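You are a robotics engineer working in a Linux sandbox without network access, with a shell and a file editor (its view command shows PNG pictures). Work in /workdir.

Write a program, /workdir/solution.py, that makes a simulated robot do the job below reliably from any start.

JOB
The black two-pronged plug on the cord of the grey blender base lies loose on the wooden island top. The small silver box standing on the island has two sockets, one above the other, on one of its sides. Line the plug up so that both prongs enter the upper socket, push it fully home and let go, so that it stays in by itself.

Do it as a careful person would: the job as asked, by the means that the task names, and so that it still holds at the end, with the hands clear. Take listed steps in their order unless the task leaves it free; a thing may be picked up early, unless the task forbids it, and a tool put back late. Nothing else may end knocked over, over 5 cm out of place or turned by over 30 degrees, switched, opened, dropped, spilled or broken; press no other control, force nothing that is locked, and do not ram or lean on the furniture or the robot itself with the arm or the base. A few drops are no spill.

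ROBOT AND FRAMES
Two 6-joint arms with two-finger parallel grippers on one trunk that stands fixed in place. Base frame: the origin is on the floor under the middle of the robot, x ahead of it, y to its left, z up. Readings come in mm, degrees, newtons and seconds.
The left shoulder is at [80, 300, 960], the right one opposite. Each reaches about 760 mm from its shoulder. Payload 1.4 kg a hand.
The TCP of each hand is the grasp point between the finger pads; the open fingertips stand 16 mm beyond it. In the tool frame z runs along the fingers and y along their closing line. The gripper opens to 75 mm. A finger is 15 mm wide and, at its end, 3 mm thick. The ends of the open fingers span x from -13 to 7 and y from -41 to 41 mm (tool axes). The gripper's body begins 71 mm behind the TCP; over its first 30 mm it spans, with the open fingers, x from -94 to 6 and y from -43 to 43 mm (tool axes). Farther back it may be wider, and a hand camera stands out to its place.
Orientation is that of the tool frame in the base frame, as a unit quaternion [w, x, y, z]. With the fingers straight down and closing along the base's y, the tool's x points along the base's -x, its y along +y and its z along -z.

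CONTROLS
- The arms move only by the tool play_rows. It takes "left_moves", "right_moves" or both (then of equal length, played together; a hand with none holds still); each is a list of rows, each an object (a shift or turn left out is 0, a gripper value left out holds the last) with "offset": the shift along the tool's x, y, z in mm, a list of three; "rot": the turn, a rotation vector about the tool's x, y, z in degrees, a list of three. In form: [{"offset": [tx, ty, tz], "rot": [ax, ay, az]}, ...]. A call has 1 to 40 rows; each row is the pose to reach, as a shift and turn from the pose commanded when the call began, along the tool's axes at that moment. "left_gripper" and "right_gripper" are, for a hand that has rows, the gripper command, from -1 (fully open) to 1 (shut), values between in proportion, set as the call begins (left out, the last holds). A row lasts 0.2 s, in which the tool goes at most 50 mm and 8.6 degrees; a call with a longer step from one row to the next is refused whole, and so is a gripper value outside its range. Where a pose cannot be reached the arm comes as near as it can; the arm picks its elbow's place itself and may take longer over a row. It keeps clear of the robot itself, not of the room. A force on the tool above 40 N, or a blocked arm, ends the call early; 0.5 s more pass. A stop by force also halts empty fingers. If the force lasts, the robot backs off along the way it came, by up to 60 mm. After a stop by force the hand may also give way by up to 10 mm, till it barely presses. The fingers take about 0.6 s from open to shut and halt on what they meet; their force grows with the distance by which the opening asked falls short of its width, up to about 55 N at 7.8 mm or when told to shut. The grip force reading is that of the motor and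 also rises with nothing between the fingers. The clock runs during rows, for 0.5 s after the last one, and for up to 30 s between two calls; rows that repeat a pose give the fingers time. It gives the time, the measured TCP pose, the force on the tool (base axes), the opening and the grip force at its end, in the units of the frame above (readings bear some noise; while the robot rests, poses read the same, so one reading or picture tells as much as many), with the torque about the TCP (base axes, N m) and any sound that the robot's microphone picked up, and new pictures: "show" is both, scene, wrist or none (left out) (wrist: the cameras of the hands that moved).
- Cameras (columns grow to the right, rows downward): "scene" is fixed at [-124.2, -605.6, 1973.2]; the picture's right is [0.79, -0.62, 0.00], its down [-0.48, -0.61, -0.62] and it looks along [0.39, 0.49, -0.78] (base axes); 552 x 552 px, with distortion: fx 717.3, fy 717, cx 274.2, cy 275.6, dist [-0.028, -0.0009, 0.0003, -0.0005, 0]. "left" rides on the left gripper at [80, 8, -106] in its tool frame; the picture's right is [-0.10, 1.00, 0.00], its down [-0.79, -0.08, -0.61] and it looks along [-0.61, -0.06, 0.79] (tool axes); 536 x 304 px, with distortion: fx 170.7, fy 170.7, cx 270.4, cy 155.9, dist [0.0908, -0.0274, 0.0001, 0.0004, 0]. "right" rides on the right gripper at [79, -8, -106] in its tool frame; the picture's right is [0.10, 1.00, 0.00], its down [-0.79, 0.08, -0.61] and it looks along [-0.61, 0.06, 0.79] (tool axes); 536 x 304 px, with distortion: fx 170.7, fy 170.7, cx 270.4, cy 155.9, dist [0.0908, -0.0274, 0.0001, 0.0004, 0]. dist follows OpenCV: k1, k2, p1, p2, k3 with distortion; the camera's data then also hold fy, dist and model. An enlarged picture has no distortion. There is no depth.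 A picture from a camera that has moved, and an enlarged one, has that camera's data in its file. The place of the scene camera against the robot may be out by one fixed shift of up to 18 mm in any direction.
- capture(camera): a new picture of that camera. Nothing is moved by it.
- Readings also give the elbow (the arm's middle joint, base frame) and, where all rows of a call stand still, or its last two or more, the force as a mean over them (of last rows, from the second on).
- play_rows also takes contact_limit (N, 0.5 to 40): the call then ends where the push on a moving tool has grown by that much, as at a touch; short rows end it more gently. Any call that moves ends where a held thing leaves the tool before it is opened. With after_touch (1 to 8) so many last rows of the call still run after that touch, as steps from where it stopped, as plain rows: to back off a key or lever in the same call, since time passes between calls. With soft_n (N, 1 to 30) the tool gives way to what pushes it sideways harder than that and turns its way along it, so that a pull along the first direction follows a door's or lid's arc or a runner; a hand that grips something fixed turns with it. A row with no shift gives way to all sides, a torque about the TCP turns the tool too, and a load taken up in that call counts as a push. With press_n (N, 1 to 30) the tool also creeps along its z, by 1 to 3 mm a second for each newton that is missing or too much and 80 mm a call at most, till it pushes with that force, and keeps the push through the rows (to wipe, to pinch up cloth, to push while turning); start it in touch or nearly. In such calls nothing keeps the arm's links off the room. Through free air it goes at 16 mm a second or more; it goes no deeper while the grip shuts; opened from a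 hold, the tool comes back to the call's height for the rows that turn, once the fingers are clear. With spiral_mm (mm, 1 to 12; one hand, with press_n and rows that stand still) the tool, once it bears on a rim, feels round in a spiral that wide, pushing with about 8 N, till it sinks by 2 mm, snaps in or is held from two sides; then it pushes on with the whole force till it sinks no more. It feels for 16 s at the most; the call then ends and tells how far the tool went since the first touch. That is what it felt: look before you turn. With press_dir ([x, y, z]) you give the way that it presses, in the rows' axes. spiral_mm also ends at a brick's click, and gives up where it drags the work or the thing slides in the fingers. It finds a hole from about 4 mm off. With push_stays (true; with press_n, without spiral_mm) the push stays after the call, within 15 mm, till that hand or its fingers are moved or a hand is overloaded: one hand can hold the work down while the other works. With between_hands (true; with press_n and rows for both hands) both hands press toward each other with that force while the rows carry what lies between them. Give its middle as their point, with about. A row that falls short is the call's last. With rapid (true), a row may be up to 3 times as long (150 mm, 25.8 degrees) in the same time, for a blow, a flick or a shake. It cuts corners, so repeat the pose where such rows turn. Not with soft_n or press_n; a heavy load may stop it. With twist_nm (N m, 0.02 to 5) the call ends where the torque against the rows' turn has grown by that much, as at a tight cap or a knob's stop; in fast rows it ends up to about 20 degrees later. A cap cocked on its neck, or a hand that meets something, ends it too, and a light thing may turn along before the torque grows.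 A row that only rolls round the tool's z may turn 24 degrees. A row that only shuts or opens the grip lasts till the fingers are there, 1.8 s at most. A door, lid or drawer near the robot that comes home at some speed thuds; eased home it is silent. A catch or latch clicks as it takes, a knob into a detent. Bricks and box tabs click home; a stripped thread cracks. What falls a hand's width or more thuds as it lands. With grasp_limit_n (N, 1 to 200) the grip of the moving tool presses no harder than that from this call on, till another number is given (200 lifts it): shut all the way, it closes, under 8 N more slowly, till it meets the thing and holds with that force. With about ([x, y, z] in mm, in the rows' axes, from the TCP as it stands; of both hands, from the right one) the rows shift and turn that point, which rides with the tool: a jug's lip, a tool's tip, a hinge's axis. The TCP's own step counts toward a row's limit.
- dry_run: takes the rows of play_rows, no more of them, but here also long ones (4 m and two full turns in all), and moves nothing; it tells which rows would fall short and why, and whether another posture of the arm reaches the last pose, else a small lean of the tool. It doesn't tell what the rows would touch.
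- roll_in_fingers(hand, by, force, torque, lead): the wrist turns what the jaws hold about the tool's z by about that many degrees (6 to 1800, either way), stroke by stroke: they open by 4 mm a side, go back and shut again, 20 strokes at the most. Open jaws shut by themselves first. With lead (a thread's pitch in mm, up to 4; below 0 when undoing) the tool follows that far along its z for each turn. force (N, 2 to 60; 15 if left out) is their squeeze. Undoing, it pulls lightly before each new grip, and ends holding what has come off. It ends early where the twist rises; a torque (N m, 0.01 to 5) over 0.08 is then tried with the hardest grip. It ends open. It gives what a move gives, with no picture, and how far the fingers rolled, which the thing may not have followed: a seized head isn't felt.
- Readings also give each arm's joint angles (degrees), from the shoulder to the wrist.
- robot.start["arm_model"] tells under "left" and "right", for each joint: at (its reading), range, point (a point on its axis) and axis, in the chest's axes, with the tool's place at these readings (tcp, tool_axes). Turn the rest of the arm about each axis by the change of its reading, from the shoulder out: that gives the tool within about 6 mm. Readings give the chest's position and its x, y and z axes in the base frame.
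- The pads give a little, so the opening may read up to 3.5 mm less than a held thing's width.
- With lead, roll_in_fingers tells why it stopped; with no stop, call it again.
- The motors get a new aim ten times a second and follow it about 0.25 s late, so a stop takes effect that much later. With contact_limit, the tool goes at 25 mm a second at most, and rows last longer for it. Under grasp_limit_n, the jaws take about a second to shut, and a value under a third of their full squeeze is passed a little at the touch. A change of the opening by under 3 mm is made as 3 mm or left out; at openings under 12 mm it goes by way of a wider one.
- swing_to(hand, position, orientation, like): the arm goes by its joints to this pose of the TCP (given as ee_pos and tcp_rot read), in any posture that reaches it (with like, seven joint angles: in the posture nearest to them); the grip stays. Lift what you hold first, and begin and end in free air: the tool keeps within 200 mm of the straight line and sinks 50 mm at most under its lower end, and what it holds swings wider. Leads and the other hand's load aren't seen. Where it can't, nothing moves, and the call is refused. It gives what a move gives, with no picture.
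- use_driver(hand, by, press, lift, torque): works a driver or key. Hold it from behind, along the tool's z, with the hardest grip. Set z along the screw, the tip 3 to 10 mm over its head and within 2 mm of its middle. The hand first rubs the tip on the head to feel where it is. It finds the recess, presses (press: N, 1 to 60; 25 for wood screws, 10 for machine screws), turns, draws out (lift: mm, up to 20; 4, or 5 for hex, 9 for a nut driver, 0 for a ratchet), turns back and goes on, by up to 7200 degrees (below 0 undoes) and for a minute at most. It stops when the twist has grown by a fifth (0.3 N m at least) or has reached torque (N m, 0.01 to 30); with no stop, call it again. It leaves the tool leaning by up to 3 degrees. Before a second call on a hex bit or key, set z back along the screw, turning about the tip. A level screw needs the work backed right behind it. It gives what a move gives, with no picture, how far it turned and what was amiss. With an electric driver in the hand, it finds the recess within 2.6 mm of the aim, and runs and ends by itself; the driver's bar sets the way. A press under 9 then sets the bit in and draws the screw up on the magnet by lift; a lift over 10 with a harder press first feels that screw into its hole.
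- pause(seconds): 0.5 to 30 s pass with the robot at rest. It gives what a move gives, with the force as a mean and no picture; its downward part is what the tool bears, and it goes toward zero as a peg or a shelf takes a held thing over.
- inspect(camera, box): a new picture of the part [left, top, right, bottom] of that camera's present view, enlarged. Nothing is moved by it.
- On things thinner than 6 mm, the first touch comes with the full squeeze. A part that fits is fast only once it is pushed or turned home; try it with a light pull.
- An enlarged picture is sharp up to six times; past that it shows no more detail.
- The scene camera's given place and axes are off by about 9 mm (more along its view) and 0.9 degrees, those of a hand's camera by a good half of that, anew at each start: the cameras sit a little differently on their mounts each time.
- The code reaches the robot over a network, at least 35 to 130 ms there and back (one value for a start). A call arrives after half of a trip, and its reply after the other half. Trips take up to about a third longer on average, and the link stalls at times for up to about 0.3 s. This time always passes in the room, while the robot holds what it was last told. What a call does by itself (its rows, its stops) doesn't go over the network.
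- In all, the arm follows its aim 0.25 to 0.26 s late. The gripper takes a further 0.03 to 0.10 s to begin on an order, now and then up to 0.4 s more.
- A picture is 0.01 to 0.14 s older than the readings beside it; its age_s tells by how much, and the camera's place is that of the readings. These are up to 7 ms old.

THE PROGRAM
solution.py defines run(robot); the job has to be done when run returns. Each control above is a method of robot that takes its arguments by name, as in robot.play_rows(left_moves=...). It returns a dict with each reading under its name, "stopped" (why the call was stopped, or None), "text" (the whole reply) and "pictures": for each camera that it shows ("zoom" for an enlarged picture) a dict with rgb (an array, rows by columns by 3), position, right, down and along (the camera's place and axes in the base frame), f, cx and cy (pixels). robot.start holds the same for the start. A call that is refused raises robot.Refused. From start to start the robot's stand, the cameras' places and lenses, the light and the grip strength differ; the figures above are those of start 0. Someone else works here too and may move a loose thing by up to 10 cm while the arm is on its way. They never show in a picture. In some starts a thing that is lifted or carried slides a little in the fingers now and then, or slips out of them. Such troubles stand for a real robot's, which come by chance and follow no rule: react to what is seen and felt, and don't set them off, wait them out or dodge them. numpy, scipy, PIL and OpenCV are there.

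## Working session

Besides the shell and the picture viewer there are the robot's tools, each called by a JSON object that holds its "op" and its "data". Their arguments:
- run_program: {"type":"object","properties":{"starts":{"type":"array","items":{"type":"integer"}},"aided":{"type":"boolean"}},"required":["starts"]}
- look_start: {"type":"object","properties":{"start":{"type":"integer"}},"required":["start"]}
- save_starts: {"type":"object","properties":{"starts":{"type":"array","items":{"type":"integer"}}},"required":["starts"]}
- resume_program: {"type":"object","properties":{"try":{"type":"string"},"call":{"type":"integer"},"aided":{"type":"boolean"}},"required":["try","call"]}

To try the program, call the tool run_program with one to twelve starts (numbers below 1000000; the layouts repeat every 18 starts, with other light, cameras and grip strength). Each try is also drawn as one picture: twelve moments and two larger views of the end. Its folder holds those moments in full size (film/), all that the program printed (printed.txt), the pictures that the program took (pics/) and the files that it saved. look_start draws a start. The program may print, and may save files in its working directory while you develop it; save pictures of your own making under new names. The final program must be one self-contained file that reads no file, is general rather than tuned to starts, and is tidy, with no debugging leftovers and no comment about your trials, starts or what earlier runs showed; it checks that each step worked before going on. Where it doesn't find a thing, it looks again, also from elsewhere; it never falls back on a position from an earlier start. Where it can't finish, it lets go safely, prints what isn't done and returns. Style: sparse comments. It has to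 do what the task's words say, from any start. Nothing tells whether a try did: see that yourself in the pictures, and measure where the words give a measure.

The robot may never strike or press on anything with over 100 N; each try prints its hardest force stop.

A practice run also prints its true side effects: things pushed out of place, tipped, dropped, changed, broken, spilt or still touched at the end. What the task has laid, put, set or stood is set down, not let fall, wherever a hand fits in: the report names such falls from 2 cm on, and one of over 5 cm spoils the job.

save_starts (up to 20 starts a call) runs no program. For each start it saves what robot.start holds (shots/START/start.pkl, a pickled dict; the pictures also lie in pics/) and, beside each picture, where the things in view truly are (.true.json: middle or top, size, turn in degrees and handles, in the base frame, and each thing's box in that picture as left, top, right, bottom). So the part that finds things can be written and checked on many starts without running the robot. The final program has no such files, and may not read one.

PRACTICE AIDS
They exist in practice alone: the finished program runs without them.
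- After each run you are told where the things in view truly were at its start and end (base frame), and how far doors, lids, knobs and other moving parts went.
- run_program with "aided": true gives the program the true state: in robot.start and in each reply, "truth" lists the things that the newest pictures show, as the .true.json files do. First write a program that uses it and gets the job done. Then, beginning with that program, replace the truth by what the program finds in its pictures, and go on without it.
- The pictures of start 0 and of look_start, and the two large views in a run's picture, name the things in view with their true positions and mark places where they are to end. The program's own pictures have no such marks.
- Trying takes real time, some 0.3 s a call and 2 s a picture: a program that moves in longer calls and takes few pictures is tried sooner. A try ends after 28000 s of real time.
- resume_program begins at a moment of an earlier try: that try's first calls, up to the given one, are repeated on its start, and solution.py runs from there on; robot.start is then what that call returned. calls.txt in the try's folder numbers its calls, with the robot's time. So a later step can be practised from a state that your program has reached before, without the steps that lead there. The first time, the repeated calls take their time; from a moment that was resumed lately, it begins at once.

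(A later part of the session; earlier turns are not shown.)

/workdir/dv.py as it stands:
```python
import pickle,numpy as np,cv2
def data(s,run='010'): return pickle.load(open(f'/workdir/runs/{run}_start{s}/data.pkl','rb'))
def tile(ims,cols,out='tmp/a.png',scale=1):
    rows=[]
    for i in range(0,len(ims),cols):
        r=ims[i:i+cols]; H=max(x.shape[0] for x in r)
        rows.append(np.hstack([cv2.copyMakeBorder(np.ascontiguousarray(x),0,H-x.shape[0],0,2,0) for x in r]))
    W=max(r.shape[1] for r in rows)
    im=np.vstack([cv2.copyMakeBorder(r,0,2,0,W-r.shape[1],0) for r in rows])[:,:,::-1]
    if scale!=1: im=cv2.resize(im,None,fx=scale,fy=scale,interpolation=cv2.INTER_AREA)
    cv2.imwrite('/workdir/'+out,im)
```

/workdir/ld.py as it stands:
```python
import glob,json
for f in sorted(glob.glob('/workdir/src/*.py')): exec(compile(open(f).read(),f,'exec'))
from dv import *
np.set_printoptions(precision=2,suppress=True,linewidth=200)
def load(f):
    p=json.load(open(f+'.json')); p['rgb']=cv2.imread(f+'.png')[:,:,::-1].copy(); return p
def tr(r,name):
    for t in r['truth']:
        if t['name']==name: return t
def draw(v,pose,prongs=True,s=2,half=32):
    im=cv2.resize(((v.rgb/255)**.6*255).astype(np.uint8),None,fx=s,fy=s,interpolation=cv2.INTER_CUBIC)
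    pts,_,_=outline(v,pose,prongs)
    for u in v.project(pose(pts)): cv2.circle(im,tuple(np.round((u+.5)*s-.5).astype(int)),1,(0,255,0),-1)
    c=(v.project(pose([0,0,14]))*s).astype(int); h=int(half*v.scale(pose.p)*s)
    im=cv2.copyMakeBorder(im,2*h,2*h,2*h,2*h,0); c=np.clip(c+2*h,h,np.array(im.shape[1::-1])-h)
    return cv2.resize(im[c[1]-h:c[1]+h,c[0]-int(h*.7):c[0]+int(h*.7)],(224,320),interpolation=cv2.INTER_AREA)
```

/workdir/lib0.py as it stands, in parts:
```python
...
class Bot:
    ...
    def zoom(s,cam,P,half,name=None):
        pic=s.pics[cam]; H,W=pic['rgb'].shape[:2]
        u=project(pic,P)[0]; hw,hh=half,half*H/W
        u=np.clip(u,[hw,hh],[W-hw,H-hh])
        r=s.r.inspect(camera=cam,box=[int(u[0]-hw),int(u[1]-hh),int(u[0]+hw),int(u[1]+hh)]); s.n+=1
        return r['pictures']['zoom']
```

```bash
cd /workdir; cat src/*.py; cat e1.py
```

```text
"""Plug the blender in: take the plug with the left hand, line it up by the hand camera, push it home."""
import cv2
import numpy as np
from scipy import ndimage
from scipy.spatial.transform import Rotation

X, Y, Z = np.eye(3)


class Trouble(Exception):
    pass


# ---------------------------------------------------------------- geometry

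def unit(v):
    v = np.asarray(v, float)
    return v / np.linalg.norm(v, axis=-1, keepdims=True)


def turn(vector):
    angle = np.linalg.norm(vector)
    if angle < 1e-12:
        return np.eye(3)
    x, y, z = np.asarray(vector) / angle
    k = np.array([[0, -z, y], [z, 0, -x], [-y, x, 0]])
    return np.eye(3) + np.sin(angle) * k + (1 - np.cos(angle)) * k @ k


def turn_vector(matrix):
    return Rotation.from_matrix(matrix).as_rotvec()


def axes(z, x):
    z = unit(z)
    x = unit(x - z * np.dot(x, z))
    return np.column_stack([x, np.cross(z, x), z])


def degrees_between(a, b):
    return np.degrees(np.arccos(np.clip(unit(a) @ unit(b), -1, 1)))


class Pose:
    def __init__(self, p=(0, 0, 0), R=np.eye(3)):
        self.p, self.R = np.array(p, float), np.array(R, float)
        self.x, self.y, self.z = self.R.T

    def __matmul__(self, other):
        return Pose(self(other.p), self.R @ other.R)

    def __call__(self, points):
        return np.asarray(points, float) @ self.R.T + self.p

    def inv(self):
        return Pose(-self.R.T @ self.p, self.R.T)

    def shifted(self, shift):
        return Pose(self.p + shift, self.R)

    def nudged(self, step):
        """Shifted and turned along its own axes."""
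        return self @ Pose(step[:3], turn(step[3:]))

    def step_to(self, other):
        between = self.inv() @ other
        return np.r_[between.p, turn_vector(between.R)]


def spread(mm, degrees):
    return np.r_[np.broadcast_to(mm, 3), np.radians(np.broadcast_to(degrees, 3))]


class View:
    def __init__(self, picture):
        self.rgb = np.asarray(picture["rgb"], np.float32)
        self.grey = self.rgb.mean(2)
        self.size = np.array(self.grey.shape[::-1])
        self.pose = Pose(picture["position"], axes(picture["along"], np.array(picture["right"])))
        self.f = np.array([picture["f"], picture.get("fy") or picture["f"]])
        self.centre = np.array([picture["cx"], picture["cy"]])
        dist = picture.get("dist")
        self.dist = np.zeros(5) if dist is None else np.array(dist, float)

    def bend(self, xy):
        k1, k2, p1, p2, k3 = self.dist
        x, y = xy[..., 0], xy[..., 1]
        r = np.minimum(x * x + y * y, 3.0)
        gain = 1 + k1 * r + k2 * r ** 2 + k3 * r ** 3
        return np.stack([x * gain + 2 * p1 * x * y + p2 * (r + 2 * x * x),
                         y * gain + p1 * (r + 2 * y * y) + 2 * p2 * x * y], -1)

    def depth(self, points):
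        return (np.asarray(points) - self.pose.p) @ self.pose.z

    def project(self, points):
        local = (np.asarray(points) - self.pose.p) @ self.pose.R
        return self.bend(local[..., :2] / np.maximum(local[..., 2:], 1.0)) * self.f + self.centre

    def ray(self, pixels):
        seen = (np.asarray(pixels, float) - self.centre) / self.f
        xy = seen
        for _ in range(12):
            xy = xy + seen - self.bend(xy)
        return unit(np.concatenate([xy, np.ones_like(xy[..., :1])], -1) @ self.pose.R.T)

    def on_plane(self, pixels, point, normal):
        ray = self.ray(pixels)
        return self.pose.p + ray * (((point - self.pose.p) @ normal) / (ray @ normal))[..., None]

    def scale(self, point):
        """Pixels per millimetre at a point."""
        return self.f[0] / max(self.depth(point), 1.0)

    def shows(self, pixels, margin=0):
        return ((pixels >= margin) & (pixels <= self.size - 1 - margin)).all(-1)


def sample(image, pixels):
    return ndimage.map_coordinates(image, [pixels[..., 1], pixels[..., 0]], order=1, mode="nearest")


def fit_pose(pose, misfit, prior, doubt, rounds=6):
    """Robust Gauss-Newton fit of misfit(pose), given in units of its noise, tied to a prior."""
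    delta = spread(0.01, 0.01)
    for _ in range(rounds):
        r = misfit(pose)
        jac = np.stack([(misfit(pose.nudged(d)) - r) / d.sum() for d in np.diag(delta)], 1)
        weight = 1 / (1 + (r / max(2.0, 2 * np.median(np.abs(r)))) ** 2)
        normal = jac.T @ (jac * weight[:, None]) + np.diag(doubt ** -2.0)
        pose = pose.nudged(np.linalg.solve(normal, pose.step_to(prior) / doubt ** 2 - jac.T @ (r * weight)))
    return pose


# ---------------------------------------------------------------- the socket
# Its frame: origin where the middle of the seated plug's face lies, z out of the plate, y up.

SOCKET_PITCH = 42.0
SOCKET_HEIGHT = 89.0
SLOT_RISE = 3.0
EARTH_DROP = 7.4
HOLES = np.array([[x, y - drop, 0] for drop in (0, SOCKET_PITCH)
                  for x, y in ((-6.5, SLOT_RISE), (6.5, SLOT_RISE), (0, -EARTH_DROP))])


def dark_spots(view, span):
    """Middles of small dark marks, up to span pixels across, on a pale ground."""
    grey = cv2.GaussianBlur(view.grey, (0, 0), 0.6)
    kernel = np.ones((int(span) | 1,) * 2, np.uint8)
    ground = cv2.morphologyEx(cv2.GaussianBlur(grey, (0, 0), 1.0), cv2.MORPH_CLOSE, kernel)
    darkness = 1 - grey / np.maximum(ground, 1)
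    labels, _ = ndimage.label((darkness > 0.2) & (ground > 60), np.ones((3, 3)))
    spots = []
    for index, box in enumerate(ndimage.find_objects(labels), 1):
        rows, cols = box
        if max(rows.stop - rows.start, cols.stop - cols.start) > 2.5 * span:
            continue
        if not view.shows(np.array([[cols.start, rows.start], [cols.stop, rows.stop]]), 3).all():
            continue
        wide = slice(rows.start - 3, rows.stop + 3), slice(cols.start - 3, cols.stop + 3)
        mark = labels[wide] == index
        near = ndimage.binary_dilation(mark)
        rim = ndimage.binary_dilation(near, iterations=2) & ~near
        dark = darkness[wide]
        if dark[mark].max() < 0.27 or np.percentile(grey[wide][rim], 15) < 0.72 * np.median(ground[wide][rim]):
            continue
        row, col = ndimage.center_of_mass(np.clip(dark - 0.3 * dark[mark].max(), 0, None) * near)
        spots.append([col + wide[1].start, row + wide[0].start])
    return np.array(spots).reshape(-1, 2)


def fit_holes(view, holes, pixels, prior, doubt):
    pose = fit_pose(prior, lambda p: (view.project(p(holes)) - pixels).ravel() / 0.2, prior, doubt, 10)
    return pose, np.linalg.norm(view.project(pose(holes)) - pixels, axis=1).max()


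def find_socket(view, nearest=110, farthest=700):
    """The pose of the upper socket, from the pattern of all six holes."""
    spots = dark_spots(view, 7 * view.f[0] / nearest)
    if len(spots) < 6:
        return None
    rays = view.ray(spots)
    middles = (spots[:, None] + spots[None]) / 2
    gaps = np.linalg.norm(spots[:, None] - spots[None], axis=2)
    found = []
    for i, j in zip(*np.nonzero(gaps > 15)):
        reach = np.linalg.lstsq(np.column_stack([rays[i], -rays[j]]), SOCKET_PITCH * Z, rcond=None)[0]
        ends = view.pose.p + rays[[i, j]] * reach[:, None]
        if not 0.8 * nearest < reach[0] < farthest or degrees_between(ends[0] - ends[1], Z) > 14:
            continue
        chosen = []
        for earth, end in zip((i, j), ends):
            middle = view.project(end + unit(ends[0] - ends[1]) * (SLOT_RISE + EARTH_DROP))
            miss = np.linalg.norm(middles - middle, axis=2) / gaps[i, j]
            miss[(gaps < 0.04 * gaps[i, j]) | (gaps > 0.5 * gaps[i, j])] = 1
            a, b = np.unravel_index(miss.argmin(), miss.shape)
            if miss[a, b] < 0.04:
                chosen += [a, b, earth] if np.cross(rays[a], rays[b])[2] < 0 else [b, a, earth]
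        if len(set(chosen)) < 6:
            continue
        facing = unit(-rays[i] * [1, 1, 0])
        for yaw in (-1, 0, 1):
            normal = turn(yaw * Z) @ facing
            guess = Pose(ends[0] + EARTH_DROP * Z, axes(normal, np.cross(Z, normal)))
            pose, miss = fit_holes(view, HOLES, spots[chosen], guess, spread(100, (8, 100, 8)))
            if miss < 0.4 + 0.004 * gaps[i, j] and degrees_between(pose.y, Z) < 12:
                found.append((miss + 0.05 * degrees_between(pose.y, Z), pose))
    return min(found, key=lambda f: f[0])[1] if found else None


def track_socket(view, guess, doubt, hidden=None):
    """The socket's pose near a guess, from the holes that nothing hides."""
    scale = view.scale(guess.p)
    spots = dark_spots(view, 7 * scale)
    expected = view.project(guess(HOLES))
    free = view.shows(expected, 2 * scale)
    if hidden is not None:
        free &= sample(hidden, expected) < 0.5
    if free.sum() < 3 or len(spots) < 3:
        return None
    holes, expected = HOLES[free], expected[free]
    shifts = (spots[:, None] - expected[None]).reshape(-1, 2)
    shifts = shifts[np.linalg.norm(shifts, axis=1) < 3 * doubt[0] * scale]
    if not len(shifts):
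        return None
    misses = np.linalg.norm(spots[None, None] - (expected[None] + shifts[:, None])[:, :, None], axis=3)
    misses = misses[np.minimum(misses.min(2), 2 * scale).sum(1).argmin()]
    matched = misses.min(1) < 2 * scale
    if matched.sum() < max(3, len(holes) - 1):
        return None
    pose, miss = fit_holes(view, holes[matched], spots[misses.argmin(1)[matched]], guess, doubt)
    return pose if miss < 0.4 + 0.2 * scale else None


# ---------------------------------------------------------------- the plug
# Its frame: origin in the middle of its face, z toward the cord, x from prong to prong.

def block(low, high, bevel=0.0):
    low, high = np.array(low, float) + bevel, np.array(high, float) - bevel
    corners = np.array(list(np.ndindex(2, 2, 2)))
    ways = unit(corners[1:]) if bevel else np.zeros((1, 3))
    return np.concatenate([low + c * (high - low) + bevel * ways * (2 * c - 1) for c in corners])


def cone(z0, r0, z1, r1):
    around = np.arange(16) * np.pi / 8
    return np.array([[r * np.cos(a), r * np.sin(a), z] for z, r in ((z0, r0), (z1, r1)) for a in around])


BODY = block((-12, -10, 0), (12, 10, 26), 3.0)
RELIEF = cone(26, 5.5, 36, 4.0)
CORD_STUB = cone(35, 4.0, 44, 4.0)
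PRONG_LENGTH = 8.0
PRONGS = [block((x - 0.75, -3.2, -PRONG_LENGTH), (x + 0.75, 3.2, 0)) for x in (-6.5, 6.5)]
MIDDLE = np.array([0, 0, 13.0])


def hull(pixels):
    return cv2.convexHull(pixels.astype(np.float32), returnPoints=False).ravel()


def outline(view, pose, prongs):
    """Points of the plug's outline, their outward normals in the picture and whether they are of a prong."""
    parts = [BODY, RELIEF] + (PRONGS if prongs else []) + [CORD_STUB]
    scale = view.scale(pose.p)
    shapes = []
    for part in parts:
        pixels = view.project(pose(part))
        order = hull(pixels)
        side = np.roll(pixels[order], -1, 0) - pixels[order]
        length = np.linalg.norm(side, axis=1) + 1e-9
        shapes.append((part[order], pixels[order], length, side[:, ::-1] * [1, -1] / length[:, None]))
    found = []
    for index, (corners, _, length, normals) in enumerate(shapes[:-1]):
        ends = np.r_[0, np.cumsum(length)]
        at = np.arange(0.3 * scale, ends[-1], 0.7 * scale)
        side = np.searchsorted(ends, at) - 1
        points = corners[side] + ((at - ends[side]) / length[side])[:, None] * (np.roll(corners, -1, 0) - corners)[side]
        pixels = view.project(pose(points))
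        keep = view.shows(pixels, 4)
        for other, (_, starts, _, outward) in enumerate(shapes):
            if other != index:
                keep &= (pixels @ outward.T - (starts * outward).sum(1)).max(1) > 0.6 * scale
        found.append((points[keep], normals[side][keep], np.full(keep.sum(), index > 1)))
    return [np.concatenate(column) for column in zip(*found)]


def find_edges(view, pixels, normals, brass, reach):
    """Along each normal, the distance to the step from the dark plug to what lies behind, and its contrast."""
    steps = np.arange(-int(reach) - 3, int(reach) + 4)
    across = normals[:, ::-1] * [1, -1]
    at = pixels[:, None, None] + normals[:, None, None] * steps[:, None, None] \
        + across[:, None, None] * np.arange(-1, 2)[:, None]
    profile = np.where(brass[:, None], sample(view.rgb[..., 2], at).mean(2), sample(view.grey, at).mean(2))
    profile = ndimage.gaussian_filter1d(profile, 0.7, axis=1)
    slope = np.gradient(profile, axis=1)
    level = np.log(profile + 20)
    contrast = np.roll(level, -2, 1) - np.roll(level, 2, 1)
    peak = (slope >= np.roll(slope, 1, 1)) & (slope > np.roll(slope, -1, 1)) & (np.abs(steps) <= reach)
    best = (contrast * peak * np.exp(-0.7 * (steps / reach) ** 2)).argmax(1).clip(1, len(steps) - 2)
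    rows = np.arange(len(pixels))
    before, here, after = (slope[rows, best + k] for k in (-1, 0, 1))
    fraction = np.clip(0.5 * (before - after) / np.minimum(before - 2 * here + after, -1e-6), -1, 1)
    return steps[best] + fraction, (contrast * peak)[rows, best]


def fit_plug(view, pose, prior, doubt, prongs, reaches=(4, 3, 2, 1.3, 0.8, 0.6)):
    """The plug's pose by its outline, and the share of that outline that the picture bears out."""
    for reach in reaches:
        if not 70 < view.depth(pose.p) < 1500:
            return pose, 0.0
        scale = view.scale(pose.p)
        points, normals, brass = outline(view, pose, prongs)
        if len(points) < 40:
            return pose, 0.0
        pixels = view.project(pose(points))
        offset, contrast = find_edges(view, pixels, normals, brass, max(2.0, reach * scale))
        good = contrast > 0.15
        if good.sum() < 25:
            return pose, 0.0
        edges = pixels + normals * offset[:, None]
        noise = (0.4 + 0.2 * reach * scale) / np.sqrt(np.clip(contrast[good] / 0.5, 0, 1))

        def misfit(p):
            return ((view.project(p(points)) - edges) * normals).sum(1)

        pose = fit_pose(pose, lambda p: misfit(p)[good] / noise, prior, doubt, 2)
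    return pose, float(np.mean(good * np.exp(-(misfit(pose) / (0.7 + 0.1 * scale)) ** 2)))


# ---------------------------------------------------------------- the fingers

FINGERTIPS = np.array([[-3.0, -39.0, 16.0], [-3.0, 39.0, 16.0]])


def fingertip_pixels(view, tool):
    """Where the two open fingers end in the picture."""
    scale = view.scale(tool.p)
    grey = cv2.GaussianBlur(view.grey, (0, 0), 0.8)
    disc = cv2.getStructuringElement(cv2.MORPH_ELLIPSE, (int(1.2 * scale) | 1,) * 2)
    rows, cols = np.indices(grey.shape)
    tips = []
    for tip in FINGERTIPS:
        end, root = view.project(tool([tip, tip + [4, np.sign(tip[1]) * 2, -18]]))
        along = unit(end - root)
        near = np.hypot(cols - end[0], rows - end[1]) < 22 * scale
        if not near.any():
            return None
        dark, light = np.percentile(grey[near], (4, 60))
        mask = cv2.morphologyEx((near & (grey < (dark + light) / 2)).astype(np.uint8), cv2.MORPH_OPEN, disc)
        labels, count = ndimage.label(mask)
        votes = np.bincount(labels[np.hypot(cols - root[0], rows - root[1]) < 8 * scale], minlength=count + 1)[1:]
        if not votes.any():
            return None
        row, col = np.nonzero(labels == votes.argmax() + 1)
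        points = np.column_stack([col, row])
        height = points @ along
        apex = points[height > height.max() - 0.7 * scale]
        if np.ptp(apex, axis=0).max() > 5 * scale:
            return None
        tips.append(apex.mean(0))
    return np.array(tips)

def run(robot):
    b=Bot(robot)
    note=b.note; b.note=lambda h:b.pics.update(b.last.get('pictures',{}))
    plug=np.array(b.truth('blender plug')['centre']); sock=np.array(b.truth('island outlet upper socket')['centre'])+[0,3,-30]
    D={'start':robot.start}
    def grip(bb,az=0):
        r=np.radians(bb); return rotm([0,0,np.radians(az)])@frame([np.cos(r),0,-np.sin(r)],[-np.sin(r),0,-np.cos(r)])
    p,R=b.cmd['left']
    b.move('left',[p[0],p[1],960])
    def shoot(name,zs):
        D[name]=b.last
        P=np.array((b.truth('blender plug') or {'centre':plug})['centre'])
        tcp,Q=b.pose('left')
        for n,(what,half) in zs.items():
            D[name+'_'+n]=b.zoom('left',{'p':P+[0,0,8],'s':sock,'f':tcp+Q@[0,0,16]}[what],half)
        t=b.truth('blender plug'); print(name,t and (t['centre'],t['yaw'],t['tilt']))
    b.move('left',[370,170,1020],grip(58,-25),show='wrist')
    shoot('a',{'s':('s',75),'p':('p',45),'f':('f',67)})
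    b.move('left',plug+[-85,-15,65],grip(55),show='wrist')
    shoot('b',{'s':('s',90),'p':('p',45)})
    b.move('left',plug+[-45,-20,15],grip(52),show='wrist')
    shoot('c',{'s':('s',90),'p':('p',67)})
    pickle.dump(D,open('data.pkl','wb'))
```

```bash
cd /workdir; cat t8.py; cat > t9.py <<'E'
from ld import *
D=data(0)
tile([D['start']['pictures']['left']['rgb'],D['a']['pictures']['left']['rgb'],D['a_f']['rgb'],D['b']['pictures']['left']['rgb'],D['c']['pictures']['left']['rgb'],D['c_p']['rgb']],2)
print(D['c']['text'])
print({k:v for k,v in D['c'].items() if k not in('pictures','text','truth')})
print({k:v for k,v in D['c']['pictures']['left'].items() if k!='rgb'})
print(D['c']['truth'])
E
python3 t9.py
```

```text
from ld import *
def tool(r,h='left'):
    q=r[h+'_tcp_rot']; return Pose(r[h+'_ee_pos'],Rotation.from_quat([*q[1:],q[0]]).as_matrix())
L=[];ims=[]
for s in range(12):
    D=data(s); v=View(D['a_f']); T=tool(D['a']); px=fingertip_pixels(v,T)
    cam=T.inv()@v.pose
    if px is None: print(s,None); continue
    rays=v.ray(px)@T.R
    tips=cam.p+rays*((16-cam.p[2])/rays[:,2])[:,None]
    print(s,cam.p,cam.z,round(v.f[0]),tips[:,:2].ravel()); L.append(tips[:,:2].ravel())
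    for u in px:
        im=cv2.copyMakeBorder(v.rgb.astype(np.uint8),60,60,60,60,0); c=np.round(u+60).astype(int); cv2.circle(im,tuple(c),1,(0,255,0),-1); ims.append(im[c[1]-30:c[1]+60,c[0]-45:c[0]+45])
print(np.mean(L,0),np.std(L,0)); tile(ims,12)
t: 6.7
left_ee_pos: [454.0, 77.5, 939.4]
left_tcp_rot: [0.33, -0.001, 0.944, -0.006]
left_contact_force: [-0.8, 0.0, 1.7]
left_moment: [0.01, 0.07, -0.03]
left_opening: 75.0
left_grip_force: 0.1
left_joint angles: [34.1, 18.7, 0.0, 96.8, 30.8, 109.8, 28.1]
left_elbow: [147.1, 241.1, 1210.0]
right_ee_pos: [306.7, -300.4, 884.4]
right_tcp_rot: [0.003, 0.0, 1.0, 0.003]
right_contact_force: [-0.1, -0.8, -0.3]
right_moment: [0.01, 0.0, 0.02]
right_opening: 75.0
right_grip_force: 0.0
right_joint angles: [-0.3, 7.9, 0.0, 118.3, 53.5, 89.6, -0.3]
right_elbow: [116.0, -300.2, 1220.9]
left joints allow a turn about the tool's z of: [150.0, -90.0]
chest position: [-0.1, 0.1, 960.1]
chest axes: [[1.0, 0.0, 0.0], [0.0, 1.0, 0.0], [0.0, 0.0, 1.0]]
{'stopped': None, 't': 6.7, 'left_ee_pos': [454.0, 77.5, 939.4], 'left_tcp_rot': [0.33, -0.001, 0.944, -0.006], 'left_contact_force': [-0.8, 0.0, 1.7], 'left_moment': [0.01, 0.07, -0.03], 'left_opening': 75.0, 'left_grip_force': 0.1, 'left_joint angles': [34.1, 18.7, 0.0, 96.8, 30.8, 109.8, 28.1], 'left_elbow': [147.1, 241.1, 1210.0], 'right_ee_pos': [306.7, -300.4, 884.4], 'right_tcp_rot': [0.003, 0.0, 1.0, 0.003], 'right_contact_force': [-0.1, -0.8, -0.3], 'right_moment': [0.01, 0.0, 0.02], 'right_opening': 75.0, 'right_grip_force': 0.0, 'right_joint angles': [-0.3, 7.9, 0.0, 118.3, 53.5, 89.6, -0.3], 'right_elbow': [116.0, -300.2, 1220.9], "left joints allow a turn about the tool's z of": [150.0, -90.0], 'chest position': [-0.1, 0.1, 960.1], 'chest axes': [[1.0, 0.0, 0.0], [0.0, 1.0, 0.0], [0.0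, 0.0, 1.0]]}
{'position': array([326.7,  86.8, 972.3]), 'right': array([0.08, 1.  , 0.05]), 'down': array([ 0.23, -0.07,  0.97]), 'along': array([ 0.97, -0.07, -0.24]), 'f': 170.7, 'cx': 270.4, 'cy': 155.9, 'fy': 170.7, 'dist': array([ 0.09, -0.03,  0.  ,  0.  ,  0.  ]), 'model': 'radial', 'age_s': 0.026}
[{'name': 'blender plug', 'centre': [500.0, 100.0, 918.0], 'size': [24.0, 20.0, 36.0], 'yaw': -179.0, 'tilt': 0, 'foot_top_z': [900.0, 936.0]}, {'name': 'island outlet upper socket', 'centre': [490.0, -76.0, 998.0], 'size': [76.0, 60.0, 7.0], 'yaw': -180.0, 'tilt': 90, 'foot_top_z': [968.0, 1028.0]}, {'name': 'blender cord', 'centre': [557.0, 57.0, 949.0], 'corners': [[665.0, 51.0, 922.0], [680.0, 72.0, 930.0], [491.0, 99.0, 967.0], [489.0, 53.0, 980.0]], 'top_z': 987.0}, {'name': 'thing', 'centre': [490.0, -130.0, 965.0], 'size': [79.0, 99.0, 130.0], 'yaw': -180.0, 'tilt': 0, 'foot_top_z': [900.0, 1030.0]}, {'name': 'blender', 'centre': [680.0, 150.0, 975.0], 'size': [170.0, 170.0, 150.0], 'yaw': -180.0, 'tilt': 0, 'foot_top_z': [900.0, 1050.0]}, {'name': 'blender drive', 'centre': [680.0, 150.0, 1046.0], 'moves': 'turns', 'axis': [0.0, 0.0, 1.0], 'pivot': [680.0, 150.0, 1051.0], 'now': -0.0, 'shut_open': [0.0, 180.0]}, {'name': 'timer dial', 'centre': [539.0, 345.0, 944.0], 'handles': [[541.0, 339.0, 944.0]], 'moves': 'turns', 'axis': [-0.34, 0.94, 0.0], 'pivot': [537.0, 351.0, 944.0], 'now': 0.0, 'shut_open': [0.0, 300.0]}, {'name': 'blender speed dial', 'centre': [680.0, 243.0, 985.0], 'handles': [[680.0, 242.0, 985.0]], 'moves': 'turns', 'axis': [0.0, -1.0, -0.06], 'pivot': [680.0, 231.0, 984.0], 'now': 0.0, 'shut_open': [0.0, 120.0]}, {'name': 'kitchen scale', 'centre': [720.0, -50.0, 909.0], 'size': [170.0, 220.0, 18.0], 'yaw': 0.0, 'tilt': 0, 'foot_top_z': [900.0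, 918.0]}, {'name': 'wind-up timer', 'centre': [529.0, 372.0, 942.0], 'size': [80.0, 45.0, 85.0], 'yaw': 20.0, 'tilt': 0, 'foot_top_z': [900.0, 985.0]}, {'name': 'kitchen scale tare button', 'centre': [775.0, -136.0, 919.0], 'handles': [[775.0, -136.0, 921.0]], 'moves': 'slides', 'axis': [0.0, 0.0, -1.0], 'now': -0.0, 'shut_open': [0.0, 2.0]}, {'name': 'mashing bowl', 'centre': [750.0, 330.0, 936.0], 'size': [190.0, 185.0, 71.0], 'yaw': 180.0, 'tilt': 0, 'foot_top_z': [900.0, 971.0]}, {'name': 'boiled potato', 'centre': [748.0, 334.0, 926.0], 'corners': [[724.0, 313.0, 924.0], [778.0, 328.0, 929.0], [764.0, 360.0, 926.0], [720.0, 346.0, 921.0]], 'top_z': 948.0}]
```

View /workdir/tmp/a.png

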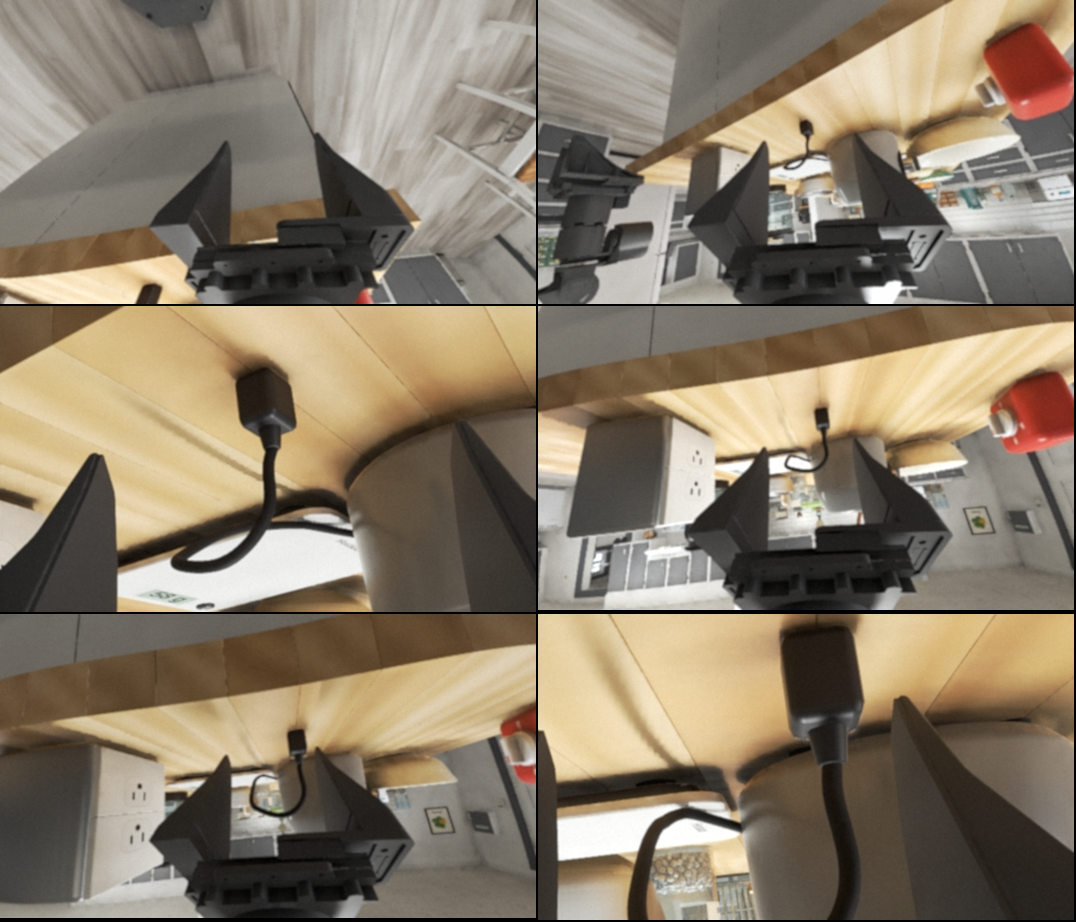

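```bash
cd /workdir; for r in 007 008 009; do echo == $r; wc -l runs/${r}_start0/printed.txt; ls runs/${r}_start0 | head -20 | tr '\n' ' '; done; grep -v '^    >' runs/007_start0/printed.txt | cut -c1-230 | head -40; python3 - <<'E'
import pickle
s=pickle.load(open('/workdir/shots/0/start.pkl','rb'))
print(s['arm_model']['left'])
E
```

```text
== 007
28 runs/007_start0/printed.txt
calls.txt film film.png pics printed.txt solution.py == 008
11 runs/008_start0/printed.txt
calls.txt film film.png pics printed.txt solution.py == 009
0 runs/009_start0/printed.txt
calls.txt film film.png log.pkl pics printed.txt solution.py 1 l at [491.2 -18.4 985.3] err [ 0.9 -3.5  0.2] [0. 0. 0.] F [-0.2, -0.1, 0.6] J [24, 33, 0, 122, -64, 63, 90] op 19.4 51.9  ([488.0, -31.0, 990.0], 178.0, 89)
2 l at [491.3 -18.5 985.2] err [-0.6 -2.6  0.5] [0. 0. 0.] F [-3.7, 1.1, -0.4] J [24, 33, 0, 122, -64, 63, 90] op 19.4 52.2  ([489.0, -31.0, 990.0], 178.0, 89)
3 l at [492.3 -21.2 985.6] err [-0.4 -1.3  1.3] [-0.  -0.2 -0.2] F [-3.5, 2.0, 0.7] J [24, 33, 0, 121, -64, 63, 90] op 19.4 52.2  ([490.0, -32.0, 990.0], 178.0, 89)
4 l at [491.9 -25.6 984.7] err [-0.8 -0.7  0.8] [-0.  -0.2 -0.3] F [-2.2, 2.6, 1.0] J [25, 34, 0, 121, -64, 63, 90] op 19.4 52.0  ([490.0, -37.0, 989.0], 178.0, 89)
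5 l at [492.2 -26.8 984.7] err [-0.5  0.1  0.4] [ 0.1  0.  -0.2] F [-2.5, 2.1, 1.2] J [25, 34, 0, 121, -64, 64, 90] op 19.4 52.2  ([490.0, -38.0, 989.0], 178.0, 89)
6 l at [493.1 -29.7 985.8] err [0.4 0.2 1.1] [ 0.1  0.  -0.2] F [-1.0, 2.4, 1.1] J [25, 34, 0, 120, -64, 64, 90] op 19.4 52.3  ([491.0, -41.0, 990.0], 178.0, 89)
7 l at [492.7 -31.6 985.3] err [0.8 0.3 1. ] [ 0.2  0.1 -0. ] F [-1.3, 3.2, -0.1] J [26, 34, 0, 120, -64, 65, 90] op 19.4 51.8  ([490.0, -43.0, 990.0], 178.0, 89)
9 l at [492.2 -33.8 983.2] err [ 0.3  0.1 -0.7] [0.1 0.2 0. ] F [-2.6, 3.0, 1.6] J [26, 34, 0, 120, -64, 65, 90] op 19.4 51.8  ([490.0, -45.0, 988.0], 178.0, 89)
10 l at [492.3 -35.3 983.7] err [ 0.4  0.6 -1.4] [0.3 0.3 0. ] F [-3.0, 2.4, 0.7] J [26, 34, 0, 120, -63, 65, 90] op 19.4 52.0  ([490.0, -47.0, 988.0], 179.0, 89)
12 l at [492.2 -37.1 983.3] err [ 0.3  0.8 -3. ] [0.3 0.4 0.2] F [-1.5, 3.6, -0.9] J [26, 34, 0, 120, -63, 65, 90] op 19.4 51.8  ([490.0, -48.0, 987.0], 179.0, 89)
13 l at [493.4 -39.8 985. ] err [ 1.5  1.1 -3.3] [0.4 0.4 0.3] F [-1.1, 2.4, -0.2] J [27, 34, 0, 119, -62, 66, 90] op 19.4 52.1  ([491.0, -51.0, 989.0], 179.0, 89)
15 l at [492.2 -42.4 984.9] err [ 1.8  2.5 -3.4] [0.4 0.5 0.5] F [-1.1, 3.4, -0.1] J [27, 34, 0, 119, -62, 66, 90] op 19.4 52.2  ([490.0, -53.0, 989.0], 179.0, 89)
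16 l at [492.5 -42.9 984.8] err [ 3.6  6.  -3.5] [0.3 0.4 0.7] F [-2.7, 6.1, 0.7] J [27, 34, 0, 119, -62, 67, 90] op 19.4 52.7  ([491.0, -53.0, 989.0], 179.0, 89)
17 l at [492.5 -43.2 984.8] err [ 5.1  9.7 -3.5] [0.4 0.5 0.9] F [-5.3, 8.9, 0.8] J [27, 34, 0, 119, -62, 67, 90] op 19.4 52.3  ([491.0, -53.0, 989.0], 179.0, 89)
19 l at [492.5 -43.8 985. ] err [ 6.6 13.1 -3.3] [0.4 0.5 0.9] F [-5.8, 12.3, 0.4] J [28, 34, 0, 119, -62, 67, 90] op 19.4 51.7  ([491.0, -54.0, 989.0], 179.0, 89)
20 l at [492.4 -44.2 985.1] err [ 8.  16.7 -3.2] [0.4 0.5 1. ] F [-5.6, 14.3, 0.0] J [28, 34, 0, 119, -62, 68, 90] op 19.4 52.0  ([491.0, -54.0, 989.0], 179.0, 89)
21 l at [492.5 -44.5 984.6] err [ 9.6 20.4 -3.7] [0.4 0.6 1.2] F [-7.1, 16.2, 1.5] J [28, 34, 0, 119, -62, 68, 90] op 19.4 51.7  ([491.0, -54.0, 989.0], 180.0, 89)
23 l at [492.3 -45.  984.5] err [10.9 23.9 -3.8] [0.3 0.6 1.4] F [-7.5, 18.7, 1.5] J [28, 34, 0, 119, -62, 68, 90] op 19.4 51.6  ([491.0, -54.0, 989.0], 180.0, 89)
24 l at [491.3 -46.5 985.2] err [11.4 26.4 -3.1] [0.2 0.6 1.4] F [-12.2, 22.6, 1.3] J [28, 34, 0, 119, -62, 68, 90] op 19.4 52.7  ([490.0, -55.0, 989.0], 180.0, 89)
25 l at [491.  -46.9 985.1] err [12.6 30.  -3.2] [0.1 0.5 1.6] F [-10.8, 24.5, 0.6] J [28, 34, 0, 119, -63, 69, 90] op 19.4 52.1  ([490.0, -55.0, 989.0], 180.0, 89)
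27 l at [491.9 -44.1 984.8] err [ 0.9  2.8 -0.3] [-0.   0.6  1.2] F [-7.1, 5.5, 1.6] J [28, 34, 0, 119, -63, 68, 90] op 19.4 52.1  ([490.0, -55.0, 989.0], 180.0, 89)
28 l at [492.3 -43.9 984.8] err [-0.2 -1.  -0.3] [-0.1  0.7  1. ] F [-4.8, 2.7, 0.1] J [28, 34, 0, 119, -63, 67, 90] op 19.4 51.8  ([490.0, -55.0, 989.0], 180.0, 89)
29 l at [494.2 -41.4 984.6] err [ 0.2 -2.5 -0.5] [-0.1  0.7  0.9] F [-4.7, 0.8, 1.2] J [27, 34, 0, 119, -63, 67, 90] op 19.4 52.0  ([490.0, -55.0, 989.0], 180.0, 89)
30 l at [494.4 -40.9 984.6] err [-1.1 -6.  -0.5] [-0.   0.6  0.8] F [-3.3, -1.0, 0.6] J [27, 34, 0, 119, -63, 67, 90] op 19.4 52.2  ([490.0, -55.0, 989.0], 180.0, 89)
31 l at [494.6 -40.8 984.6] err [-2.4 -9.9 -0.5] [0.  0.7 0.3] F [-1.2, -3.1, 0.5] J [27, 34, 0, 119, -62, 66, 90] op 19.4 52.4  ([490.0, -55.0, 989.0], 180.0, 89)
32 l at [494.8 -40.3 984.7] err [ -3.7 -13.4  -0.4] [0.1 0.7 0. ] F [-0.5, -5.8, -0.7] J [27, 34, 0, 118, -62, 65, 90] op 19.4 51.7  ([490.0, -55.0, 989.0], 180.0, 89)
33 l at [495.  -39.8 984.9] err [ -5.  -16.9  -0.2] [ 0.   0.7 -0.3] F [-0.8, -7.4, 0.3] J [26, 34, 0, 118, -62, 65, 90] op 19.4 51.6  ([490.0, -55.0, 989.0], 180.0, 89)
{'at': [-0.27, 7.94, 0.0, 118.25, 54.02, 90.18, -0.14], 'range': [[-148.0, 173.0], [-88.0, 118.0], [0.0, 0.0], [2.0, 175.0], [-88.0, 88.0], [2.0, 178.0], [-118.0, 118.0]], 'point': [[60.0, 300.0, -40.9], [80.0, 300.1, 0.0], [80.0, 300.1, 0.0], [116.5, 300.2, 261.5], [349.6, 301.3, 165.3], [388.9, 301.5, 91.1], [349.2, 301.5, 56.0]], 'axis': [[0.0, 0.0, -1.0], [-0.0047, 1.0, 0.0], [0.0, 0.0, 0.0], [-0.0047, 1.0, 0.0], [-0.0047, 1.0, 0.0], [1.0, 0.0047, -0.0036], [0.0036, -0.0031, 1.0]], 'slides': [False, False, False, False, False, False, False], 'tcp': [304.8, 301.8, -74.9], 'tool_axes': [[-1.0, -0.0022, 0.0036], [-0.0022, 1.0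, 0.0031], [-0.0036, 0.0031, -1.0]]}
```

```bash
cd /workdir; grep -v '^    >' runs/009_start0/printed.txt | cut -c1-200 | head -30; head -c 1500 runs/007_start0/calls.txt; cat t3.py | head -40
```

```text
1 1.4 s play_rows
2 3.5 s play_rows
3 4.9 s play_rows
4 7.7 s play_rows
5 9.3 s play_rows
6 11.1 s play_rows
7 12.7 s play_rows
8 12.7 s inspect
9 14.1 s play_rows
10 15.5 s play_rows
11 17.1 s play_rows
12 19.1 s play_rows
13 19.1 s inspect
14 19.2 s inspect
15 21.0 s play_rows
16 21.1 s inspect
17 21.1 s inspect
18 25.7 s play_rows
19 25.8 s inspect
20 25.9 s inspect
21 27.7 s play_rows
22 28.7 s play_rows
23 29.7 s play_rows
24 30.7 s play_rows
25 31.7 s play_rows
26 32.6 s play_rows
27 33.6 s play_rows
28 34.6 s play_rows
29 34.7 s inspect
30 35.7 s play_rows
31 36.7 s play_rows
32 36.7 s inspect
33 37.7 s play_rows
34 38.7 s play_rows
35 38.8 s inspect
36 39.8 s play_rows
37 40.8 s play_rows
38 41.8 s play_rows
39 41.8 s inspect
40 42.8 s play_rows
41 43.8 s play_rows
42 44.8 s play_rows
43 44.9 s inspect
44 45.9 s play_rows
45 46.8 s play_rows
46 47.8 s play_rows
47 47.9 s inspect
48 49.5 s play_rows
49 50.4 s play_rows
50 51.4 s play_rows
51 52.4 s play_rows
52 53.4 s play_rows
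53 54.4 s play_rows
54 55.4 s play_rows
import pickle,numpy as np,cv2
L=pickle.load(open('runs/009_start0/log.pkl','rb'))
c=np.array([l[0] for l in L]);a=np.array([l[2] for l in L]);print((a-np.array([l[1] for l in L])).std(0).round(2))
im=np.full((600,1200,3),255,np.uint8)
for j in range(6):
    o=np.array([200+400*(j%3),150+300*(j//3)]); S=np.array([70,-70])
    P=(np.c_[c[:,j],a[:,j]]*S+o).astype(np.int32)
    cv2.line(im,tuple(o+[-140,140]),tuple(o+[140,-140]),(200,200,200))
    cv2.polylines(im,[P[:31]],False,(255,0,0))
    for i in range(len(P)): cv2.circle(im,tuple(P[i]),2,(255,0,0) if i<31 else (0,0,255) if c[i,j]>c[i-1,j] else (0,160,0),-1)
cv2.imwrite('tmp/a.png',im)
print((a-c)[[6,18,30]].round(2))
```

```bash
cd /workdir; tail -32 runs/009_start0/solution.py; python3 t3.py; tail -30 runs/007_start0/solution.py
```

```text
        rows+=[rows[-1]]*hold
        s.last=s.r.play_rows(**{h+'_moves':rows},**kw); s.cmd[h]=(p,R)
        s.note(h)
        return s.last
    def zoom(s,cam,P,half,name=None):
        pic=s.pics[cam]; H,W=pic['rgb'].shape[:2]
        u=project(pic,P)[0]; hw,hh=half,half*H/W
        u=np.clip(u,[hw,hh],[W-hw,H-hh])
        r=s.r.inspect(camera=cam,box=[int(u[0]-hw),int(u[1]-hh),int(u[0]+hw),int(u[1]+hh)]); s.n+=1
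        return r['pictures']['zoom']

def run(robot):
    b=Bot(robot)
    b.note=lambda h:None
    st=pickle.load(open('/workdir/shots/0/start.pkl','rb'))
    k=Kin(st,'left')
    def qnow():
        q=np.radians(b.last['left_joint angles'])[k.idx]
        return k.ik(*b.pose('left'),q)[0],q
    b.move('left',b.cmd['left'][0]+[0,25,0],hold=0)
    q0=k.ik(*b.cmd['left'],qnow()[1])[0]
    log=[]
    def go(dq):
        p,R,_,_=k.fk(q0+np.radians(dq))
        b.move('left',p,R,hold=0)
        a,c=qnow(); log.append((dq,np.degrees(a-q0),np.degrees(c-q0),b.last['left_contact_force'],b.last['left_moment']))
    amp=np.array([1.2,1.2,1.5,2,2,2])
    for s in list(np.linspace(0,1,7))+list(np.linspace(1,-1,13))[1:]+list(np.linspace(-1,1,13))[1:]:
        go(amp*s)
    rng=np.random.default_rng(0)
    for i in range(30): go(amp*rng.uniform(-1,1,6))
    pickle.dump(log,open('log.pkl','wb'))
[0.04 0.06 0.04 0.11 0.06 0.06]
[[ 0.16  0.08 -1.08 -0.09 -0.66 -0.26]
 [ 0.56  1.28 -0.18  1.21  0.24  0.14]
 [ 0.16 -0.22 -1.18  0.31 -0.86 -0.26]]
        n=int(max(1,np.ceil(np.linalg.norm(d)/step),np.ceil(np.linalg.norm(rv)/ang)))
        rows=[{'offset':list(d*(i+1)/n),'rot':list(rv*(i+1)/n)} for i in range(n)]
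        rows+=[rows[-1]]*hold
        s.last=s.r.play_rows(**{h+'_moves':rows},**kw); s.cmd[h]=(p,R)
        s.note(h)
        return s.last
    def zoom(s,cam,P,half,name=None):
        pic=s.pics[cam]; H,W=pic['rgb'].shape[:2]
        u=project(pic,P)[0]; hw,hh=half,half*H/W
        u=np.clip(u,[hw,hh],[W-hw,H-hh])
        r=s.r.inspect(camera=cam,box=[int(u[0]-hw),int(u[1]-hh),int(u[0]+hw),int(u[1]+hh)]); s.n+=1
        return r['pictures']['zoom']

def run(robot):
    b=Bot(robot)
    R=b.cmd['left'][1]
    b.move('left',b.cmd['left'][0]+[0,5,0],R,show='wrist')
    for y in (-32,-35,-37,-39,-41,-43,-45,-47,-49,-51):
        t=b.truth('blender plug') or t
        e=np.array([490,y,989.5])-np.array(t['centre'])
        b.move('left',b.cmd['left'][0]+e*[.8,1,.8],R,show='wrist',step=10)
        if y in(-43,-47,-51): b.zoom('left',[490,-60,990],45)
    for k in range(9):
        r=b.move('left',b.cmd['left'][0]+[-1.5,-4,0],R,show='wrist',step=10)
        if k%3==2: b.zoom('left',[490,-60,990],45)
        if r['stopped']: break
    p=b.pose('left')[0]
    b.move('left',p,R,show='wrist',step=10)
    for k in range(6):
        r=b.move('left',b.cmd['left'][0]+[1.5,4,0],R,show='wrist',step=10)
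```

View /workdir/tmp/a.png

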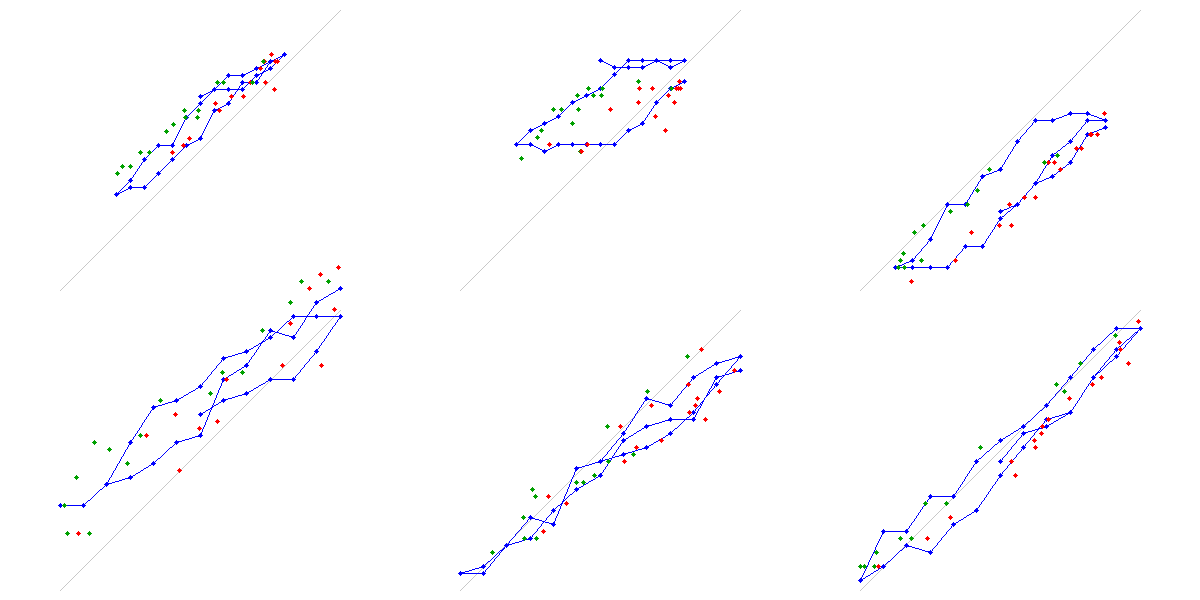

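```bash
cd /workdir; ls runs/005_start0/pics | grep png | tr '\n' ' '; ls runs/007_start0/pics | grep png | tr '\n' ' '; cat sheet.py; python3 - <<'E'
import cv2,numpy as np,glob
fs=sorted(glob.glob('/workdir/runs/005_start0/pics/*zoom.png'))[-4:]+['/workdir/runs/007_start0/pics/036_zoom.png','/workdir/runs/007_start0/pics/056_zoom.png']
ims=[cv2.resize(cv2.imread(f),(536,304)) for f in fs]
print(fs)
cv2.imwrite('/workdir/tmp/a.png',np.vstack([np.hstack(ims[i:i+2]) for i in (0,2,4)]))
E
```

```text
000_left.png 000_right.png 000_scene.png 004_right.png 006_left.png 007_left.png 008_left.png 009_zoom.png 011_left.png 012_left.png 013_left.png 014_left.png 016_zoom.png 017_zoom.png 018_left.png 019_zoom.png 020_zoom.png 021_left.png 021_scene.png 022_zoom.png 023_zoom.png 024_left.png 024_scene.png 025_zoom.png 026_zoom.png 027_left.png 027_scene.png 028_left.png 029_left.png 030_left.png 031_left.png 032_left.png 033_left.png 035_left.png 036_zoom.png 037_left.png 038_left.png 039_zoom.png 040_left.png 041_left.png 043_zoom.png 044_left.png 045_left.png 046_left.png 047_zoom.png 048_left.png 049_left.png 051_left.png 052_zoom.png 053_left.png 054_left.png 055_left.png 056_zoom.png 057_left.png 059_left.png 060_left.png 061_left.png 062_left.png 063_left.png 064_left.png import sys,glob,cv2,numpy as np
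# usage: sheet.py rundir out cols name...
d,out,cols=sys.argv[1],sys.argv[2],int(sys.argv[3]); ims=[]
for n in sys.argv[4:]:
    for f in sorted(glob.glob(f'{d}/pics/{n}*.png')):
        im=cv2.imread(f); cv2.putText(im,f.split('/')[-1][:-4],(3,14),0,.5,(0,255,255),1); ims.append(im)
rows=[]
for i in range(0,len(ims),cols):
    r=ims[i:i+cols]; H=max(x.shape[0] for x in r)
    rows.append(np.hstack([cv2.copyMakeBorder(x,0,H-x.shape[0],0,2,0) for x in r]))
W=max(r.shape[1] for r in rows)
cv2.imwrite(out,np.vstack([cv2.copyMakeBorder(r,0,2,0,W-r.shape[1],0) for r in rows]))
['/workdir/runs/005_start0/pics/022_zoom.png', '/workdir/runs/005_start0/pics/023_zoom.png', '/workdir/runs/005_start0/pics/025_zoom.png', '/workdir/runs/005_start0/pics/026_zoom.png', '/workdir/runs/007_start0/pics/036_zoom.png', '/workdir/runs/007_start0/pics/056_zoom.png']
```

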